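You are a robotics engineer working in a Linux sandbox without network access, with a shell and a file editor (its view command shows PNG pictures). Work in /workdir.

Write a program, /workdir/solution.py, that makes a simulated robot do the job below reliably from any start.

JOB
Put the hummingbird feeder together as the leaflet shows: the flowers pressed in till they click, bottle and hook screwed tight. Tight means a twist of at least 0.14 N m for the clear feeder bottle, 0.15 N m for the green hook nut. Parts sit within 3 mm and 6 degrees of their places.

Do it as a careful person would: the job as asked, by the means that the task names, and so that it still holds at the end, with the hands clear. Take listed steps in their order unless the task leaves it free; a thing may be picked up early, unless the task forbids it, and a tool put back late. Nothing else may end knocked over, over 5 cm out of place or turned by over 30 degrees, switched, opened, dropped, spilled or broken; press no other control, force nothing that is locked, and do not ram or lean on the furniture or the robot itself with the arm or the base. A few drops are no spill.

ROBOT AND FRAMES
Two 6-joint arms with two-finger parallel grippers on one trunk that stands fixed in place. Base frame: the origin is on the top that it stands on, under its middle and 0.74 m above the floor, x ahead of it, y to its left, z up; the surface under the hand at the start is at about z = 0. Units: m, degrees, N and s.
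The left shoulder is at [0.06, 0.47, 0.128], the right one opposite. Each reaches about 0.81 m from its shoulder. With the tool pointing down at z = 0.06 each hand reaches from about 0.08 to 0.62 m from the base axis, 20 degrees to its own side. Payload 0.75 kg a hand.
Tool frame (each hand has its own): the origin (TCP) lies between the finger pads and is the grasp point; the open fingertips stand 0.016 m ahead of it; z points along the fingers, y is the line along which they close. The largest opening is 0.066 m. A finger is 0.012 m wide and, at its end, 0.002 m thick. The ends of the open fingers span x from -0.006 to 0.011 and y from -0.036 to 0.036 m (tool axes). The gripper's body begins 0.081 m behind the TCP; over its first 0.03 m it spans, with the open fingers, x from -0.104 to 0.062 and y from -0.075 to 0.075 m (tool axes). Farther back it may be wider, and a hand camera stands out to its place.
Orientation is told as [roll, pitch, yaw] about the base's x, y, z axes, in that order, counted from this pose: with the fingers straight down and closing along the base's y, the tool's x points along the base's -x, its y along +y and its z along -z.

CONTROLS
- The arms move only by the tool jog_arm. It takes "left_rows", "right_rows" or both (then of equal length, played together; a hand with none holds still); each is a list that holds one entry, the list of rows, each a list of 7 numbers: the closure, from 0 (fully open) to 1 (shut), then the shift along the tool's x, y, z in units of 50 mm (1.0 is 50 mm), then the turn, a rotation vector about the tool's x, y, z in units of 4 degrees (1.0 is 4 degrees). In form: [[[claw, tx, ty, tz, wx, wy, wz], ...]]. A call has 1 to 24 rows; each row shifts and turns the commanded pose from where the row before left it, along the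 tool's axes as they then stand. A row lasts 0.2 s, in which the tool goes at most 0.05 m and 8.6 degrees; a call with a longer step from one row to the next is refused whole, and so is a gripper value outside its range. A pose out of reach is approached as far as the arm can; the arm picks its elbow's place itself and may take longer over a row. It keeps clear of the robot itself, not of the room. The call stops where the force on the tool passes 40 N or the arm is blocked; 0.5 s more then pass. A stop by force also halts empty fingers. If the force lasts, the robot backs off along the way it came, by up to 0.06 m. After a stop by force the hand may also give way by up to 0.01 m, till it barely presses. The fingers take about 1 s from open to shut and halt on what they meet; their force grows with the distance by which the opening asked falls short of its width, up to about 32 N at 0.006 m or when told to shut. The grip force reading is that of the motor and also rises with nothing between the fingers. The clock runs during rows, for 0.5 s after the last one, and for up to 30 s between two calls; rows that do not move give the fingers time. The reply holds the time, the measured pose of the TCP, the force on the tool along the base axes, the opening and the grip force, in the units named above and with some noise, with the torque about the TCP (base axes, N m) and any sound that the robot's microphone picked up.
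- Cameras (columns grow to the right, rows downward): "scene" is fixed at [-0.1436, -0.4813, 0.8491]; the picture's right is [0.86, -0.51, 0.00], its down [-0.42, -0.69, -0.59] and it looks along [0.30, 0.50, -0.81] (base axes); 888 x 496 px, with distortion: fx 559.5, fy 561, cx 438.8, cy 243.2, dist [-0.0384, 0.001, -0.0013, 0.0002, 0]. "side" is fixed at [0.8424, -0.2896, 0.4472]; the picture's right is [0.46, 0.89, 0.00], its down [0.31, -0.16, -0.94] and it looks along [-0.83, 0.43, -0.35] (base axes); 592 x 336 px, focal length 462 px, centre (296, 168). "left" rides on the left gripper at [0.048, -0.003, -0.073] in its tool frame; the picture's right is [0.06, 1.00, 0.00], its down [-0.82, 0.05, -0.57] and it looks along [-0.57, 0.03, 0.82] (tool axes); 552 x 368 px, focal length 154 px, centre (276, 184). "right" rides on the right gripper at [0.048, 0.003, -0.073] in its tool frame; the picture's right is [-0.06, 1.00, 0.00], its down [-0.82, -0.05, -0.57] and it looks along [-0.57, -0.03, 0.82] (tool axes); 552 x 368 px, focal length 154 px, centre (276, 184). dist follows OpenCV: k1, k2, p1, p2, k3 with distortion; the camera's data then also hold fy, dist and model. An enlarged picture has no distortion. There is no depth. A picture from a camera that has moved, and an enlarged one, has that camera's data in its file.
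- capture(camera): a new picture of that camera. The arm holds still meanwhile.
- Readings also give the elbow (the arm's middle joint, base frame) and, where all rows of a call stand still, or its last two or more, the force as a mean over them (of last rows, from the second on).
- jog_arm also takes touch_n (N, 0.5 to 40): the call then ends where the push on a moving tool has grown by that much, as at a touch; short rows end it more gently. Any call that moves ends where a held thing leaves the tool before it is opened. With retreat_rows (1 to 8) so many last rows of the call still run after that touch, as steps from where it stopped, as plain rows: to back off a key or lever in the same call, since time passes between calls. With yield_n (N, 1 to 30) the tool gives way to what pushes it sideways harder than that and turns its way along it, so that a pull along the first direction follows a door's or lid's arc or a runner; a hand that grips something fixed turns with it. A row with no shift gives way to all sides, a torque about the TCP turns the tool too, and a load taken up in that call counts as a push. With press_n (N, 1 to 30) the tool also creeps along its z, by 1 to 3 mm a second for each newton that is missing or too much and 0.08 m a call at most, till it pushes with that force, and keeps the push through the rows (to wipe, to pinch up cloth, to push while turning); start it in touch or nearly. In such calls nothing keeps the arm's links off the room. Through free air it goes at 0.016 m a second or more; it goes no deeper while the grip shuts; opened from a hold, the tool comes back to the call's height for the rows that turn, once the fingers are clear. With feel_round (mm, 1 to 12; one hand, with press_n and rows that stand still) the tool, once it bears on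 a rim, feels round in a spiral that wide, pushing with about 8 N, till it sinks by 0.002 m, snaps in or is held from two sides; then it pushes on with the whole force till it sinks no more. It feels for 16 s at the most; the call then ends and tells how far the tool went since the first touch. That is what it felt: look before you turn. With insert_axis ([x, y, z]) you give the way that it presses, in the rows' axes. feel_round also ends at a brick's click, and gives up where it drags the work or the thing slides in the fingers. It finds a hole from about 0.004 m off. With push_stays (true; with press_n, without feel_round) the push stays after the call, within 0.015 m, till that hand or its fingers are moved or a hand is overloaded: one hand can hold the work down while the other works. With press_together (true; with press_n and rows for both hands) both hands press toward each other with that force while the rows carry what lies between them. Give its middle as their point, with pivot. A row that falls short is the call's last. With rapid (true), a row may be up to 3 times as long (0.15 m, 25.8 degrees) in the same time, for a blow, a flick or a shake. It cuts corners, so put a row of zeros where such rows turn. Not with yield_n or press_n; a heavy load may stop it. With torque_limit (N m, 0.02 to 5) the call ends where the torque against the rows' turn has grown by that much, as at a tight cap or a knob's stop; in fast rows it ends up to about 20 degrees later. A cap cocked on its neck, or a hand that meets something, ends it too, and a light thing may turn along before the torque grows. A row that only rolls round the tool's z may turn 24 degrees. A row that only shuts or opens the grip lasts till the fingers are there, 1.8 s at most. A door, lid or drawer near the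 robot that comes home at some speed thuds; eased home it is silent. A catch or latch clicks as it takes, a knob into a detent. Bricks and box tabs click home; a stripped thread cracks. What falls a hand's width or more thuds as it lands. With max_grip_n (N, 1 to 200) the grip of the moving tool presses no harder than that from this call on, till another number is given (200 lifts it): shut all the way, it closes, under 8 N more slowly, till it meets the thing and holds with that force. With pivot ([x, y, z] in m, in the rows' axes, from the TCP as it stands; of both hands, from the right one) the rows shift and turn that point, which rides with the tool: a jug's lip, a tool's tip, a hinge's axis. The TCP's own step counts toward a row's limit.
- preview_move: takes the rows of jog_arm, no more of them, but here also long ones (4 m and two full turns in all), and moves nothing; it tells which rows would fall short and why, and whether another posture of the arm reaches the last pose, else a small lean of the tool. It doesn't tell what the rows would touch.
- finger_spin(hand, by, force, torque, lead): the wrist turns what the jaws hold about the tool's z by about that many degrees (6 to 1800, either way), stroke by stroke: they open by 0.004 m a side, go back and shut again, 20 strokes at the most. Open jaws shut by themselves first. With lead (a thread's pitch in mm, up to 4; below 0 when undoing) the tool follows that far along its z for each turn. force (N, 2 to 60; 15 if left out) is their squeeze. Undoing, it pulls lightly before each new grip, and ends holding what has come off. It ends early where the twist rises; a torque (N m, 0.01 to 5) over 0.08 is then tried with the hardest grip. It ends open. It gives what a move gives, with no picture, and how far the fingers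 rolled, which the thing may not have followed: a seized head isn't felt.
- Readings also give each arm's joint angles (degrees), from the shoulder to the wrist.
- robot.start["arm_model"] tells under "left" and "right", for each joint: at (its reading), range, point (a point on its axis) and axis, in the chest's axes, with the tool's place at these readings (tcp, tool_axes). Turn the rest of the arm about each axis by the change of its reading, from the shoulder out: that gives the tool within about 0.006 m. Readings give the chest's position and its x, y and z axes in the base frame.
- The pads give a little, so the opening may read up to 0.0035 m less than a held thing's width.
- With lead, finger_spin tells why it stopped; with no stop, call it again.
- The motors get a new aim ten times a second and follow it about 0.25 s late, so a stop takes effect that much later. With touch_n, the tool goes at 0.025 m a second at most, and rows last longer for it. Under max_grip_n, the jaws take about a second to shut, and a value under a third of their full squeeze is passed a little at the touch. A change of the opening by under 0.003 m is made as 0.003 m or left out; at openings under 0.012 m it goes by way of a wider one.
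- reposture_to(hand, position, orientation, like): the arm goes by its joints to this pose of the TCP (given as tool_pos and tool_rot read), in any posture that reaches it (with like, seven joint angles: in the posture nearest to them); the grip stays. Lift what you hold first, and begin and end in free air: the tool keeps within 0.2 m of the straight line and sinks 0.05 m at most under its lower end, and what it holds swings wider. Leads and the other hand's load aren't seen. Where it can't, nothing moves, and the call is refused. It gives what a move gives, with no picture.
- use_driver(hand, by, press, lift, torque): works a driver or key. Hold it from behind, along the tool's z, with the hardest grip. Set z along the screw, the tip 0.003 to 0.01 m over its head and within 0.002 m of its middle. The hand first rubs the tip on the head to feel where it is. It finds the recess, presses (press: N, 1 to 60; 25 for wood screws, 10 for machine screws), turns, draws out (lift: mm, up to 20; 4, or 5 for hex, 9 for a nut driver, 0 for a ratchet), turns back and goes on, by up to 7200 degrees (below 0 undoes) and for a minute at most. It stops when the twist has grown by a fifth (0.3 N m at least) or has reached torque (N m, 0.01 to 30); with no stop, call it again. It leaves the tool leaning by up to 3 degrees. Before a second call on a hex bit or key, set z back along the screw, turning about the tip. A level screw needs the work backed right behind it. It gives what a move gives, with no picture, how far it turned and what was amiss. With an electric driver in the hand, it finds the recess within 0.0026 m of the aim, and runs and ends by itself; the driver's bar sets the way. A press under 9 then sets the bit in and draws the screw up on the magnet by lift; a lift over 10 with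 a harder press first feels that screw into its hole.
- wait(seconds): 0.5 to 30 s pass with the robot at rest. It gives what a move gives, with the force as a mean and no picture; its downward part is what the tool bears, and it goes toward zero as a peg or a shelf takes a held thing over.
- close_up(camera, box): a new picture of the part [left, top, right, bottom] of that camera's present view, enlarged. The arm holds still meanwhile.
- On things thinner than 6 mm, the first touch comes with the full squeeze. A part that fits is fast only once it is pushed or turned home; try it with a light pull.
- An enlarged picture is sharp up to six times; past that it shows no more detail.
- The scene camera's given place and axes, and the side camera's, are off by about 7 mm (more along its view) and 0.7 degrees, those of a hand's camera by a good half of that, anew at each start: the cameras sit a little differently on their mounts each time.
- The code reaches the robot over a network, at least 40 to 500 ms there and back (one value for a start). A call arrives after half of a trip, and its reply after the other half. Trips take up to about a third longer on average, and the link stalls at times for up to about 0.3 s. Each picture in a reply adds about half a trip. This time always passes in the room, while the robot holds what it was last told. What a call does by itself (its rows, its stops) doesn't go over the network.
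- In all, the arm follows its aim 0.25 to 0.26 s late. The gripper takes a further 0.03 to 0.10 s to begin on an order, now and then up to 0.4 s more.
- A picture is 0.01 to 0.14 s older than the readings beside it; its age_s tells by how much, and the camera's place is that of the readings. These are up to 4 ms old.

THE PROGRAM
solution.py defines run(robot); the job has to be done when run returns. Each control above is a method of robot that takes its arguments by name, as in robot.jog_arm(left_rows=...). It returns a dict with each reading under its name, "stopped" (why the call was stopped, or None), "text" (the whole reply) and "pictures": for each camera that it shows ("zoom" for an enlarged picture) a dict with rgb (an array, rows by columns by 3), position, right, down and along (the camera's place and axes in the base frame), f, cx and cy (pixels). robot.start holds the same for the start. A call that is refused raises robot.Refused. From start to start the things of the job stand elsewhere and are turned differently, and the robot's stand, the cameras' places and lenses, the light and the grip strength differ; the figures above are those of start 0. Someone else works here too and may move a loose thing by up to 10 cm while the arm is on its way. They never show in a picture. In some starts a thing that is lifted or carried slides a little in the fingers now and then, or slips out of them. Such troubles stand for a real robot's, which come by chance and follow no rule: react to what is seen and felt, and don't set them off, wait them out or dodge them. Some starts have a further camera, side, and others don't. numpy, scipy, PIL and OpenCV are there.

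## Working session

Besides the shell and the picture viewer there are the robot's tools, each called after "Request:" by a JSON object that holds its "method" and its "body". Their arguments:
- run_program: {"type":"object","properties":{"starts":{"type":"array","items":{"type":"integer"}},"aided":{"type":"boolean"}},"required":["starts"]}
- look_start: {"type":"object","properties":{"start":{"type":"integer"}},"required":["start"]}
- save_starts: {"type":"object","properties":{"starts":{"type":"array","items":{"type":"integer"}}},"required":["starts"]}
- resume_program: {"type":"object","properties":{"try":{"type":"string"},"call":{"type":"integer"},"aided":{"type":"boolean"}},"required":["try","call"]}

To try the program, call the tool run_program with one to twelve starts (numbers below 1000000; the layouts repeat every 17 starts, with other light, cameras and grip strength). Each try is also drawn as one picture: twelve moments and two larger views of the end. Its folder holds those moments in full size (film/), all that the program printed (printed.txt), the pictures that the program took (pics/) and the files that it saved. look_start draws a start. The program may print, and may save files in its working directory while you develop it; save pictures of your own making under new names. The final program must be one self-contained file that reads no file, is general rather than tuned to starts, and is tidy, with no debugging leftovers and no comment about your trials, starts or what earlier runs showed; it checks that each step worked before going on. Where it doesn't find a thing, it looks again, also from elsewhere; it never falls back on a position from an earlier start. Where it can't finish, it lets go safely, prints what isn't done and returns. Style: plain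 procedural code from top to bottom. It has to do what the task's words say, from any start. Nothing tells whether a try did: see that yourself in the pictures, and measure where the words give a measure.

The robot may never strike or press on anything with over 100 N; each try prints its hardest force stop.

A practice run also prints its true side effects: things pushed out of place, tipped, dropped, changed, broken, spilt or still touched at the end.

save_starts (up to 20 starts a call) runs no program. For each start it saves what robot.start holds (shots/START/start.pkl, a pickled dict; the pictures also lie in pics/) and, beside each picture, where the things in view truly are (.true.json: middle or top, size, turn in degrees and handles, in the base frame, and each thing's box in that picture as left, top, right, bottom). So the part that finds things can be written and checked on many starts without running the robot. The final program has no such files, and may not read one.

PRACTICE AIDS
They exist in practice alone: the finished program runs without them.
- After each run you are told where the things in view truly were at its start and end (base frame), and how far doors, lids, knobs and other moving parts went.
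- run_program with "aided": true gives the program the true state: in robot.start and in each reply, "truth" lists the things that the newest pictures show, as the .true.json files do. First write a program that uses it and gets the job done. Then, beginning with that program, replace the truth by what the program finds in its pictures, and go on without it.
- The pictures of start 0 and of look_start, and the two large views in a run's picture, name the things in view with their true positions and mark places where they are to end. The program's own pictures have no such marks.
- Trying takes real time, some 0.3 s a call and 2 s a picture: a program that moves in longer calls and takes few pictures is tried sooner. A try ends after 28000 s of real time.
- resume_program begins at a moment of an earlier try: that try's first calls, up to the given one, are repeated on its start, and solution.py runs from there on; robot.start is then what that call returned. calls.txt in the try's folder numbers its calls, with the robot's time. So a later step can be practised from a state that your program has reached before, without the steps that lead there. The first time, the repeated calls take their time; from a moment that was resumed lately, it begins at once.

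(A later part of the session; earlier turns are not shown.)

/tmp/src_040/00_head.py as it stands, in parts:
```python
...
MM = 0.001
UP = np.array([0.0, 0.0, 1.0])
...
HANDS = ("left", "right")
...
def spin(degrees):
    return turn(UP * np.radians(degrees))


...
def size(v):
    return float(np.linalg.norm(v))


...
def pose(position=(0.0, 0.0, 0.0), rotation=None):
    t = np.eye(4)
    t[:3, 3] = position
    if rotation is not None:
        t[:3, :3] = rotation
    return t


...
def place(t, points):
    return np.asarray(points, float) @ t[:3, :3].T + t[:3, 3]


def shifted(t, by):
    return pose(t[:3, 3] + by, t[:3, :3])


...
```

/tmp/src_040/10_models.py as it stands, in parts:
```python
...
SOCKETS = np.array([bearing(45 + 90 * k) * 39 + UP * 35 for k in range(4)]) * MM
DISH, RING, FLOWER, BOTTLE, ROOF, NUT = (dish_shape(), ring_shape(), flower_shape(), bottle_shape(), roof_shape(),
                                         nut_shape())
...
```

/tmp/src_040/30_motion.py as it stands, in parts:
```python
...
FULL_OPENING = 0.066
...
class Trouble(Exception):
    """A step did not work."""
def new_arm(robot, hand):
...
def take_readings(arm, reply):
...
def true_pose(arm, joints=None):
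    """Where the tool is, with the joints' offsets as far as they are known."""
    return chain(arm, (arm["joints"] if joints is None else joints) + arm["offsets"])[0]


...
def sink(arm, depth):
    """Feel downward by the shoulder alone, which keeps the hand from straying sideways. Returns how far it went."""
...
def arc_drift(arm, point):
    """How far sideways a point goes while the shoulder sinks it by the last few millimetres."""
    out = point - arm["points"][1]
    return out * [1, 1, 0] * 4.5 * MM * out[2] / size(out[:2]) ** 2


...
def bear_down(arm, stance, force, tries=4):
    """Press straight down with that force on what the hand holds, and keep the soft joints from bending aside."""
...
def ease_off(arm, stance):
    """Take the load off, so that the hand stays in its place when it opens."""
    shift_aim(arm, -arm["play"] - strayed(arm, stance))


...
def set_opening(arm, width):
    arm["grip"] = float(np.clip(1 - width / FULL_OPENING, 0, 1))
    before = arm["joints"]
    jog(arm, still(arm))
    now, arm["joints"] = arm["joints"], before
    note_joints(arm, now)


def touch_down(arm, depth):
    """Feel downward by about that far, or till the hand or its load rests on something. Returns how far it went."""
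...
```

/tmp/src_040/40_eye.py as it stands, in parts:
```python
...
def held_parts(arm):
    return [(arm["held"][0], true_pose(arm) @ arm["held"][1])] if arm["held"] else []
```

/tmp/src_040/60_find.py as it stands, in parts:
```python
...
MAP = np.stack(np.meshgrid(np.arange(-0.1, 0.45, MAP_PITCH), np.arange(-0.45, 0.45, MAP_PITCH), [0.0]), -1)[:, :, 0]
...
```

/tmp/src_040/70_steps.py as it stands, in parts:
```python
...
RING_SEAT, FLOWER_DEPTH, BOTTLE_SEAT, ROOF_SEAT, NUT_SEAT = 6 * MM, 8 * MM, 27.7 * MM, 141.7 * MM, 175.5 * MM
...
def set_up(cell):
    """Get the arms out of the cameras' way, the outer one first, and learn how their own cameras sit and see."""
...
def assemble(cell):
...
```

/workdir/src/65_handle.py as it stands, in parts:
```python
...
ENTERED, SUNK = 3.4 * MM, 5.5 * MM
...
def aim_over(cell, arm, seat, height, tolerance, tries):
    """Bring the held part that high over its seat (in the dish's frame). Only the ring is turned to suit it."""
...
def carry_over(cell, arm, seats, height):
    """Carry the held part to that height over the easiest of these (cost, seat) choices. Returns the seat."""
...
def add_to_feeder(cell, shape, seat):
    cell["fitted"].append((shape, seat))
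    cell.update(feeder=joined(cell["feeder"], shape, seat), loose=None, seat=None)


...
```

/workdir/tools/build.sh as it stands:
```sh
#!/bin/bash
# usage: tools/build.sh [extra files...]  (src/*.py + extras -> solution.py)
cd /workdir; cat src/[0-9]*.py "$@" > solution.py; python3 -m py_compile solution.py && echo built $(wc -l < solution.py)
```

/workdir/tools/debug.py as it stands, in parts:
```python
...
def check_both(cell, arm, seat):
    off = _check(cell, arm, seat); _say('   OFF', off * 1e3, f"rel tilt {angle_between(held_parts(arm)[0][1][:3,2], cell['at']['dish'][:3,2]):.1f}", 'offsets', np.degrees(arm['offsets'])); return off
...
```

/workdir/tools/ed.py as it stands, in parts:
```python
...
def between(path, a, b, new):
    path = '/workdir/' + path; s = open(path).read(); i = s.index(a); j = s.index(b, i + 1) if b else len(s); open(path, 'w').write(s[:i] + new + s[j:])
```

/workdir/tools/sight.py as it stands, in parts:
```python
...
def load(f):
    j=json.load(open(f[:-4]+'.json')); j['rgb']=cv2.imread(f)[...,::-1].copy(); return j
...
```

```bash
cd /workdir && python3 - <<'E'
import sys; sys.path.insert(0,'tools')
from ed import *
between('src/65_handle.py','def line_up(','def carry_over(','''def allowing_for(cell, seat, drift):
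    """The seat to aim at, if the held part is going to drift sideways by that much."""
    return shifted(seat, -(drift * [1, 1, 0]) @ cell["at"]["dish"][:3, :3])


def line_up(cell, arm, seat, heights, tolerance):
    """Bring the held part over its seat, lower and lower, till it is seen to be in line or to have sunk in.

    The joints creep on after a move, and much alike each time; the next aim allows for that.
    """
    creep = np.zeros(3)
    for height in heights + heights[-1:] * 3:
        last = height == heights[-1]
        aim_over(cell, arm, allowing_for(cell, seat, creep), height, tolerance * (0.8 if last else 1.5), 2 + 5 * last)
        expected = (held_parts(arm)[0][1] - cell["at"]["dish"] @ seat)[:3, 3]
        off = check_both(cell, arm, seat)
        if last and size(off[:2]) < (tolerance if off[2] > height - SUNK else 2 * MM):
            break
        creep = np.clip(0.7 * (off - expected), -MM, MM) * (last and size(off - expected) < 3 * MM)
    return off


def enter(cell, arm, seat, mouth, tolerance):
    """Let the held part well down into its opening, whose mouth is that high over the seat; learn from each miss."""
    drift = arc_drift(arm, place(cell["at"]["dish"], seat[:3, 3]))
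    for _ in range(8):
        off = line_up(cell, arm, allowing_for(cell, seat, drift), [mouth + 3 * MM], tolerance)
        touch_down(arm, off[2] - mouth + ENTERED + 2 * MM)
        off = check_both(cell, arm, seat)
        if off[2] > mouth - ENTERED and size(off[:2]) < 1.6 * MM:
            stance = true_pose(arm)
            bear_down(arm, stance, 10, 2)
            ease_off(arm, stance)
            off = check_both(cell, arm, seat)
        if off[2] < mouth - ENTERED and size(off[:2]) < 2 * MM:
            return off
        drift = drift + np.clip(0.5 * off, -MM, MM)
        sink(arm, min(off[2] - mouth, 0.0) - 4 * MM)
    raise Trouble(f"the {arm['held'][0]['name']} did not go in")


''')
E
sed -n 596,735p runs/041_start210/log.txt | grep -v " fit \|TRUTH" | cut -c1-128 | sed 's/| tau.*//' | head -120
```

```text
[566 805s] == regrip left
[569 812s]    sink:ROLL -234/234  went 0.2 -0.7 -0.0 tilt 0.3 F -0 1 -0 Mz -0.02 | play 0.13 0.55 0.09 -0.19 -0.12 0.11 
[569 812s]    trim True 0 [-0.6  0.1  0.6] -> [-0.6  0.1  0.6]
[571 814s]    OFF [ 0.2 -0.5  4.7] rel tilt 0.5 offsets [ 0.  -0.1  0.2  5.4 -0.5  2.1]
[572 816s]    sink:bear went 0.9 -0.3 -0.1 tilt 0.1 F -0 -0 10 Mz 0.01 | play 0.07 1.19 0.66 -0.10 -0.01 0.03 
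[573 818s]    sink:bear went 0.0 0.0 0.0 tilt 0.0 F 0 -0 12 Mz 0.00 | play 0.16 1.40 0.94 -0.11 0.03 0.03 
[574 822s]   CALL jog_arm {'torque_limit': 0.08} stopped: stopped in row 9 (left hand): the torque grew by the amount asked; the
[574 822s]    sink:ROLL 130/-44 STOP went 0.9 -0.4 -0.3 tilt 0.3 F -0 0 4 Mz -0.06 | play 0.00 0.00 0.00 0.00 0.00 -0.00 
[575 824s]    sink:ease went -0.2 0.2 0.1 tilt 0.1 F 0 0 0 Mz -0.08 | play 0.11 -0.10 0.16 0.20 -0.00 -0.38 
[576 824s]    OFF [-0.3 -0.3  4.8] rel tilt 0.1 offsets [ 0.  -0.1  0.2  5.2 -0.3  1.8]
[576 824s] == regrip left
[578 828s]    sink:ROLL -44/43  went -0.5 -0.5 -0.2 tilt 0.2 F 0 -2 1 Mz 0.01 | play 0.05 -0.03 0.08 -0.00 0.10 0.11 
[578 828s]    trim True 0 [-1.  -0.8 -0.2] -> [-1.  -0.8 -0.2]
[580 832s]    sink:bear went 0.0 0.0 -0.1 tilt 0.0 F 1 -0 14 Mz -0.01 | play 0.04 1.17 0.75 0.04 -0.08 -0.11 
[581 836s]   CALL jog_arm {'torque_limit': 0.08} stopped: stopped in row 9 (left hand): the torque grew by the amount asked; the
[581 836s]    sink:ROLL 130/-42 STOP went 0.4 -0.1 -0.5 tilt 0.2 F -1 1 3 Mz -0.03 | play 0.00 0.00 0.00 0.00 0.00 -0.00 
[582 838s]    sink:ease went -0.0 -0.0 0.0 tilt 0.0 F 0 -1 0 Mz -0.01 | play -0.03 0.01 -0.02 0.19 0.07 -0.20 
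[583 838s]    OFF [-0.1 -0.2  4.8] rel tilt 0.6 offsets [ 0.  -0.2  0.2  5.1 -0.1  1.5]
[583 838s] == regrip left
[585 842s]    sink:ROLL -41/41  went -0.2 -0.5 -0.1 tilt 0.2 F -0 -1 0 Mz -0.04 | play 0.03 0.00 0.04 0.03 0.03 -0.01 
[585 842s]    trim True 0 [-1.2 -0.4 -0.4] -> [-1.2 -0.4 -0.4]
[587 846s]    sink:bear went 0.1 -0.3 -0.2 tilt 0.1 F -0 0 14 Mz -0.02 | play 0.05 1.17 0.70 0.06 -0.04 -0.09 
[588 848s]   CALL jog_arm {'torque_limit': 0.08} stopped: stopped in row 5 (left hand): the torque grew by the amount asked; the
[588 848s]    sink:ROLL 130/-25 STOP went -0.0 -0.4 -0.2 tilt 0.1 F -2 1 2 Mz -0.02 | play -0.00 0.00 0.00 0.00 -0.00 -0.00 | ta
[589 850s]    sink:ease went -0.0 -0.0 0.1 tilt 0.0 F -0 0 -0 Mz -0.03 | play -0.04 -0.06 0.10 0.08 0.05 -0.10 
[590 850s]    OFF [ 0.1 -0.3  3.8] rel tilt 1.2 offsets [ 0.  -0.2  0.2  4.8 -0.   1.4]
[590 850s] == regrip left
[592 854s]    sink:ROLL -25/25  went -0.4 0.3 0.0 tilt 0.1 F 0 1 -0 Mz -0.01 | play -0.03 -0.02 0.06 -0.05 -0.11 0.21 
[592 854s]    trim True 0 [-0.2 -0.8 -0.5] -> [-0.2 -0.8 -0.5]
[594 858s]    sink:bear went 0.1 -0.0 0.0 tilt 0.1 F -1 0 13 Mz 0.02 | play 0.03 1.22 0.65 -0.03 -0.09 -0.01 
[595 867s]   CALL jog_arm {'torque_limit': 0.08} stopped: None F [0.0, 1.6, 10.9] M [-0.6, 0.3, 0.05] w 0.0504 | 
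[595 867s]    sink:ROLL 130/-129  went 0.8 -1.3 -1.1 tilt 0.3 F 0 1 11 Mz 0.05 | play 0.14 1.07 0.63 -0.09 0.29 -0.61 
[596 869s]    sink:bear went -0.3 0.8 0.1 tilt 0.3 F 1 -1 13 Mz 0.05 | play 0.33 1.25 0.86 -0.37 0.31 -0.17 
[597 876s]   CALL jog_arm {'torque_limit': 0.08} stopped: None F [0.2, -0.9, 14.2] M [-0.59, -0.17, 0.03] w 0.0504 | 
[597 876s]    sink:ROLL 130/-130  went -0.5 0.3 -1.0 tilt 0.6 F -0 -1 14 Mz 0.03 | play -0.02 1.12 0.85 0.25 0.22 -0.47 
[598 880s]   CALL jog_arm {'torque_limit': 0.08} stopped: None F [0.8, 1.0, 10.9] M [-0.38, 0.21, 0.04] w 0.0504 | 
[598 880s]    sink:ROLL 75/-76  went 0.5 1.3 -1.2 tilt 0.5 F 1 0 12 Mz 0.04 | play 0.23 1.03 0.71 -0.07 0.10 -0.27 
[599 882s]    sink:ease went -0.0 0.0 -0.0 tilt 0.0 F 0 1 2 Mz -0.04 | play 0.16 -0.14 0.18 -0.08 -0.53 -0.00 
[600 882s]    OFF [ 0.4 -0.4  1.3] rel tilt 0.7 offsets [ 0.  -0.2  0.2  4.8  0.   1.2]
[600 882s] == regrip left
[602 890s]    sink:ROLL -335/335  went -0.6 -0.1 -0.3 tilt 0.2 F 0 -1 0 Mz -0.02 | play 0.08 -0.11 0.04 -0.03 0.00 0.05 
[602 890s]    trim True 0 [-0.2  0.3  0.3] -> [-0.2  0.3  0.3]
[604 894s]    sink:bear went -0.0 -0.1 0.0 tilt 0.1 F 0 -0 15 Mz 0.00 | play 0.09 1.14 0.65 0.03 -0.06 0.05 
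[605 896s]   CALL jog_arm {'torque_limit': 0.08} stopped: stopped in row 5 (left hand): the torque grew by the amount asked; the
[605 896s]    sink:ROLL 130/-23 STOP went 0.1 -0.2 -0.1 tilt 0.1 F -0 -1 3 Mz -0.04 | play 0.00 0.00 0.00 0.00 -0.00 -0.00 
[606 898s]    sink:ease went 0.0 0.0 -0.0 tilt 0.1 F -0 -1 1 Mz -0.02 | play -0.05 -0.02 0.03 0.11 0.04 -0.16 
[607 898s]    OFF [ 0.2 -0.4  0.9] rel tilt 0.8 offsets [ 0.  -0.2  0.3  4.7  0.1  1.2]
[607 898s] == tighten left
[608 901s]    sink:bear went 0.6 -0.5 -0.0 tilt 0.1 F -1 1 15 Mz 0.02 | play -0.03 1.10 0.63 0.11 0.06 -0.13 
[609 902s]    sink:bear went 0.0 0.0 0.0 tilt 0.0 F 0 -1 16 Mz 0.00 | play 0.02 1.26 0.91 0.12 0.06 -0.13 
[610 904s]    sink:ROLL 4/-3  went 0.0 0.0 -0.0 tilt 0.1 F 0 0 14 Mz -0.01 | play 0.01 1.29 0.86 0.14 0.12 -0.75 
[611 905s]    sink:bear went 0.0 0.0 -0.1 tilt 0.0 F 0 -2 19 Mz 0.04 | play 0.06 1.49 1.13 0.16 0.18 -0.75 
[612 907s]    sink:ROLL 4/-4  went 0.0 -0.0 0.0 tilt 0.0 F 0 -2 19 Mz 0.05 | play 0.08 1.51 1.10 0.13 0.21 -0.84 
[613 909s]    sink:ROLL 4/-4  went -0.1 0.1 -0.0 tilt 0.1 F 0 -1 18 Mz 0.05 | play 0.03 1.52 1.09 0.20 0.19 -0.81 
[614 911s]    sink:ROLL 4/-4  went 0.0 0.0 -0.0 tilt 0.0 F 0 -1 16 Mz 0.05 | play 0.02 1.54 1.06 0.23 0.23 -0.83 
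[615 913s]    sink:ROLL 4/-4  went -0.0 0.1 -0.1 tilt 0.1 F 0 0 16 Mz 0.03 | play 0.03 1.50 1.09 0.21 0.16 -1.13 
[616 914s]    sink:ROLL 4/-4  went 0.0 -0.0 0.0 tilt 0.1 F 0 0 15 Mz 0.05 | play 0.06 1.51 1.09 0.14 0.17 -0.99 
[617 916s]    sink:bear went -0.1 0.0 -0.1 tilt 0.1 F 0 -1 18 Mz 0.04 | play 0.05 1.65 1.29 0.25 0.17 -0.98 
[618 918s]    sink:ROLL 4/-4  went 0.0 0.1 0.0 tilt 0.0 F 0 -2 20 Mz -0.01 | play 0.07 1.67 1.26 0.22 0.19 -0.77 
[619 920s]    sink:ROLL 4/-4  went -0.2 0.0 -0.2 tilt 0.1 F 0 -2 20 Mz 0.07 | play 0.03 1.70 1.18 0.25 0.29 -1.14 
[620 921s]    sink:ROLL 4/-4  went -0.1 -0.0 0.0 tilt 0.1 F 0 -0 19 Mz 0.07 | play 0.05 1.73 1.14 0.17 0.34 -0.82 
[621 923s]    sink:ROLL 4/-4  went -0.0 0.0 -0.1 tilt 0.1 F 0 0 19 Mz 0.06 | play 0.03 1.66 1.22 0.20 0.22 -0.76 
[622 925s]    sink:ROLL 4/-4  went -0.0 -0.0 0.0 tilt 0.0 F 0 0 19 Mz 0.04 | play 0.04 1.65 1.23 0.18 0.21 -0.87 
[623 927s]    sink:ROLL 4/-4  went -0.1 -0.0 -0.1 tilt 0.1 F 0 -1 19 Mz 0.03 | play 0.07 1.66 1.20 0.10 0.25 -0.64 
[624 929s]    sink:ROLL 4/-4  went -0.0 0.0 -0.1 tilt 0.0 F 0 1 19 Mz 0.06 | play 0.05 1.65 1.19 0.14 0.25 -0.69 
[625 930s]    sink:ROLL 4/-4  went 0.0 0.1 0.0 tilt 0.1 F 0 0 18 Mz 0.04 | play 0.07 1.72 1.11 0.10 0.35 -0.78 
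[626 932s]    sink:ROLL 4/-4  went -0.1 -0.0 -0.1 tilt 0.1 F 1 -0 19 Mz 0.04 | play 0.11 1.69 1.13 -0.01 0.32 -0.72 
[627 934s]    sink:ROLL 4/-4  went -0.0 0.1 -0.1 tilt 0.1 F 1 -1 20 Mz 0.04 | play 0.15 1.68 1.13 -0.08 0.29 -0.58 
[628 936s]    sink:ROLL 4/-4  went 0.0 -0.0 0.0 tilt 0.1 F -1 0 18 Mz 0.04 | play 0.19 1.68 1.13 -0.16 0.29 -0.83 
[629 938s]    sink:ROLL 4/-4  went -0.0 0.0 -0.0 tilt 0.1 F -0 0 18 Mz 0.07 | play 0.15 1.66 1.16 -0.07 0.24 -0.91 
[630 940s]    sink:ROLL 4/-4  went -0.1 0.0 -0.4 tilt 0.0 F 0 0 18 Mz 0.05 | play 0.14 1.67 1.07 -0.08 0.36 -0.73 
[631 942s]    sink:ROLL 4/-4  went -0.0 -0.0 0.0 tilt 0.1 F -0 0 18 Mz 0.00 | play 0.19 1.62 1.14 -0.18 0.27 -1.16 
[632 943s]    sink:ROLL 4/-4  went 0.1 0.1 -0.0 tilt 0.0 F -0 1 17 Mz 0.03 | play 0.19 1.64 1.11 -0.14 0.28 -1.17 
[633 945s]    sink:ROLL 4/-4  went -0.1 0.1 -0.1 tilt 0.1 F 1 0 16 Mz 0.05 | play 0.16 1.58 1.16 -0.10 0.18 -1.01 
[634 947s]    sink:ROLL 4/-4  went -0.0 0.1 -0.1 tilt 0.1 F 1 -1 19 Mz 0.06 | play 0.22 1.57 1.16 -0.23 0.15 -1.00 
[635 950s]    sink:ease went 0.0 0.0 0.1 tilt 0.1 F 0 1 3 Mz -0.01 | play 0.14 0.01 0.00 -0.32 -0.10 -0.07 
[635 950s] !! TROUBLE in put_bottle the bottle did not get tight
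[635 950s] == recover 
[635 950s] == get_clear 
[637 952s]    sink:ease went 0.0 0.0 -0.0 tilt 0.0 F -0 0 1 Mz -0.02 | play 0.00 0.00 -0.00 -0.00 0.00 0.00 
[637 952s] == let_go left
[639 956s] == put_bottle 
[640 956s]    INSPECT bottle (array([-0.3,  0.1,  1.4]), 0.5)
[640 956s] == regrip left
[643 963s]    sink:ROLL -114/113  went 0.4 -0.7 -1.5 tilt 0.3 F -0 -0 1 Mz 0.01 | play 0.04 0.72 0.11 -0.09 0.34 0.36 
[647 968s]    trim True 3 [-0.6 -0.1 -2. ] -> [-0.2  0.1  0.9]
[649 970s]    OFF [ 0.3 -0.5  0.7] rel tilt 0.7 offsets [ 0.  -0.2  0.2  4.7  0.1  1.2]
[650 973s]    sink:bear went 0.8 -0.3 -0.1 tilt 0.1 F 0 2 9 Mz -0.01 | play 0.10 1.35 0.57 0.03 0.11 0.11 
[651 974s]    sink:bear went 0.0 -0.0 0.0 tilt 0.0 F 0 1 14 Mz -0.01 | play 0.21 1.58 0.90 -0.04 0.13 0.11 
[652 980s]   CALL jog_arm {'torque_limit': 0.08} stopped: None F [1.8, -2.7, 14.9] M [0.64, -0.23, 0.06] w 0.0504 | 
[652 980s]    sink:ROLL 130/-130  went -0.5 0.2 -0.7 tilt 0.2 F 0 -2 15 Mz 0.06 | play 0.18 1.47 0.91 -0.12 -0.03 -0.02 
[653 982s]   CALL jog_arm {'torque_limit': 0.08} stopped: stopped in row 5 (left hand): the torque grew by the amount asked; the
[653 982s]    sink:ROLL 130/-18 STOP went -0.5 0.5 -0.5 tilt 0.3 F 0 -0 0 Mz -0.02 | play -0.00 0.00 0.00 0.00 -0.00 -0.00 
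[654 983s]    sink:ease went 0.1 -0.2 0.0 tilt 0.1 F 0 -1 2 Mz 0.03 | play -0.04 -0.08 0.11 0.05 -0.21 -0.04 
[655 983s]    OFF [-0.3  0.4 -0.7] rel tilt 0.4 offsets [ 0.  -0.2  0.2  4.7  0.   1.3]
[655 983s] == tighten left
[656 986s]    sink:bear went -0.6 0.3 -0.6 tilt 0.0 F -1 -0 14 Mz 0.07 | play -0.09 1.22 0.72 0.08 -0.09 -0.12 
[657 988s]    sink:bear went -0.2 -0.1 -0.1 tilt 0.1 F -1 -1 16 Mz 0.00 | play -0.19 1.54 0.78 0.10 0.05 -0.08 
[658 990s]    sink:ROLL 4/-3  went -0.1 0.1 -0.1 tilt 0.1 F -2 2 17 Mz 0.21 | play -0.22 1.49 0.83 0.13 -0.05 -1.40 
[659 991s]    sink:ROLL 2/-2  went -0.0 0.1 0.0 tilt 0.1 F -1 2 16 Mz 0.16 | play -0.19 1.47 0.87 0.09 -0.13 -1.76 
[660 993s]    sink:bear went 0.1 0.1 -0.1 tilt 0.0 F -1 1 19 Mz 0.19 | play -0.26 1.76 0.99 0.09 -0.12 -1.44 
[661 994s]    sink:ROLL 2/-2  went 0.1 -0.0 -0.1 tilt 0.1 F -1 -0 20 Mz 0.21 | play -0.18 1.73 1.02 -0.04 -0.15 -1.52 
[662 996s]    sink:ROLL 2/-1  went 0.0 -0.0 0.0 tilt 0.1 F -1 2 19 Mz 0.26 | play -0.13 1.74 1.01 -0.15 -0.13 -2.02 
[663 997s]    sink:bear went 0.1 -0.0 -0.1 tilt 0.0 F -1 1 23 Mz 0.28 | play -0.09 2.00 1.13 -0.32 -0.12 -1.81 
[664 999s]    sink:ROLL 2/-2  went 0.0 0.0 -0.0 tilt 0.1 F -2 1 24 Mz 0.30 | play -0.14 2.01 1.10 -0.23 -0.09 -1.99 
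[665 1002s]    sink:ease went 0.2 -0.2 0.1 tilt 0.0 F -0 0 1 Mz 0.00 | play 0.02 0.06 -0.06 -0.15 -0.02 -0.07 
[665 1002s] == let_go left
[668 1006s]    INSPECT bottle (array([-0.1,  0.3, -0.5]), 0.4)
```

Request:
{"method": "save_starts", "body": {"starts": [204]}}

```text
shots/204: start.pkl, pics/000_scene.true.json, pics/000_right.true.json, pics/000_left.true.json, pics/000_side.true.json
```

```bash
cd /workdir && cat > /tmp/x204.py <<'E'

def _run(robot):
    last = robot.start; robot.start = _pk.load(open('/workdir/shots/204/start.pkl', 'rb'))
    cell = {"robot": robot, "arms": {hand: new_arm(robot, hand) for hand in HANDS}, "working": None,
            "surveyed": True, "at": {}, "span": (-0.06, 0.31), "bare": np.zeros(MAP.shape[:2], bool),
            "feeder": DISH, "fitted": [], "loose": None, "seat": None, "failures": 1}
    for arm in cell["arms"].values(): take_readings(arm, last); set_opening(arm, FULL_OPENING)
    set_up(cell)
    cell["at"] = {"dish": pose((0.168, 0.007, 0), spin(-99)), "nut": pose((0.153, -0.11, 0))}
    add_to_feeder(cell, RING, pose(UP * RING_SEAT))
    for s in SOCKETS: add_to_feeder(cell, FLOWER, pose(s - UP * FLOWER_DEPTH))
    add_to_feeder(cell, BOTTLE, pose(UP * BOTTLE_SEAT)); add_to_feeder(cell, ROOF, pose(UP * ROOF_SEAT))
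    assemble(cell)
E
tools/build.sh tools/debug.py /tmp/x204.py
```

```text
built 2186
```

Request:
{"method": "resume_program", "body": {"try": "040_start204", "call": 507, "aided": true}}

```text
start 204: the program ran to its end; ended at 976 s after 178 calls; force stops 0; side effects: none; picture: runs/044_start204/film.png
truly, at the start (base frame, m): red feeder dish middle [0.17, 0.014, 0.02], turned -99.0 degrees; green perch ring middle [0.043, 0.22, 0.006], turned -77.0 degrees; red feeder roof middle [0.229, 0.209, 0.017], turned -92.0 degrees; yellow feeder flower middle [0.016, -0.122, 0.019], turned -85.0 degrees; yellow feeder flower middle [0.021, -0.182, 0.019], turned -85.0 degrees; yellow feeder flower middle [0.075, -0.117, 0.019], turned -85.0 degrees; yellow feeder flower middle [0.08, -0.177, 0.019], turned -85.0 degrees; clear feeder bottle middle [0.057, -0.248, 0.086], turned -85.0 degrees; green hook nut middle [0.15, -0.093, 0.026], turned -113.0 degrees; leaflet middle [0.449, 0.256, 0.133], turned -80.0 degrees; drying board middle [0.051, -0.183, 0.009], turned -85.0 degrees
truly, at the end (base frame, m): red feeder dish middle [0.169, 0.007, 0.02], turned -100.0 degrees; green perch ring middle [0.168, 0.006, 0.012], turned -99.0 degrees; red feeder roof middle [0.168, 0.006, 0.159], turned -96.0 degrees; yellow feeder flower middle [0.2, 0.029, 0.036], turned -143.0 degrees; yellow feeder flower middle [0.146, 0.038, 0.036], turned -112.0 degrees; yellow feeder flower middle [0.191, -0.026, 0.036], turned -96.0 degrees; yellow feeder flower middle [0.137, -0.017, 0.036], turned -83.0 degrees; clear feeder bottle middle [0.169, 0.007, 0.108], turned -101.0 degrees; green hook nut middle [0.169, 0.007, 0.202], turned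 -159.0 degrees; leaflet middle [0.449, 0.256, 0.133], turned -80.0 degrees; drying board middle [0.051, -0.185, 0.009], turned -84.0 degrees
The feeder is put together.
calls 178 views 41 clock 976.5
```

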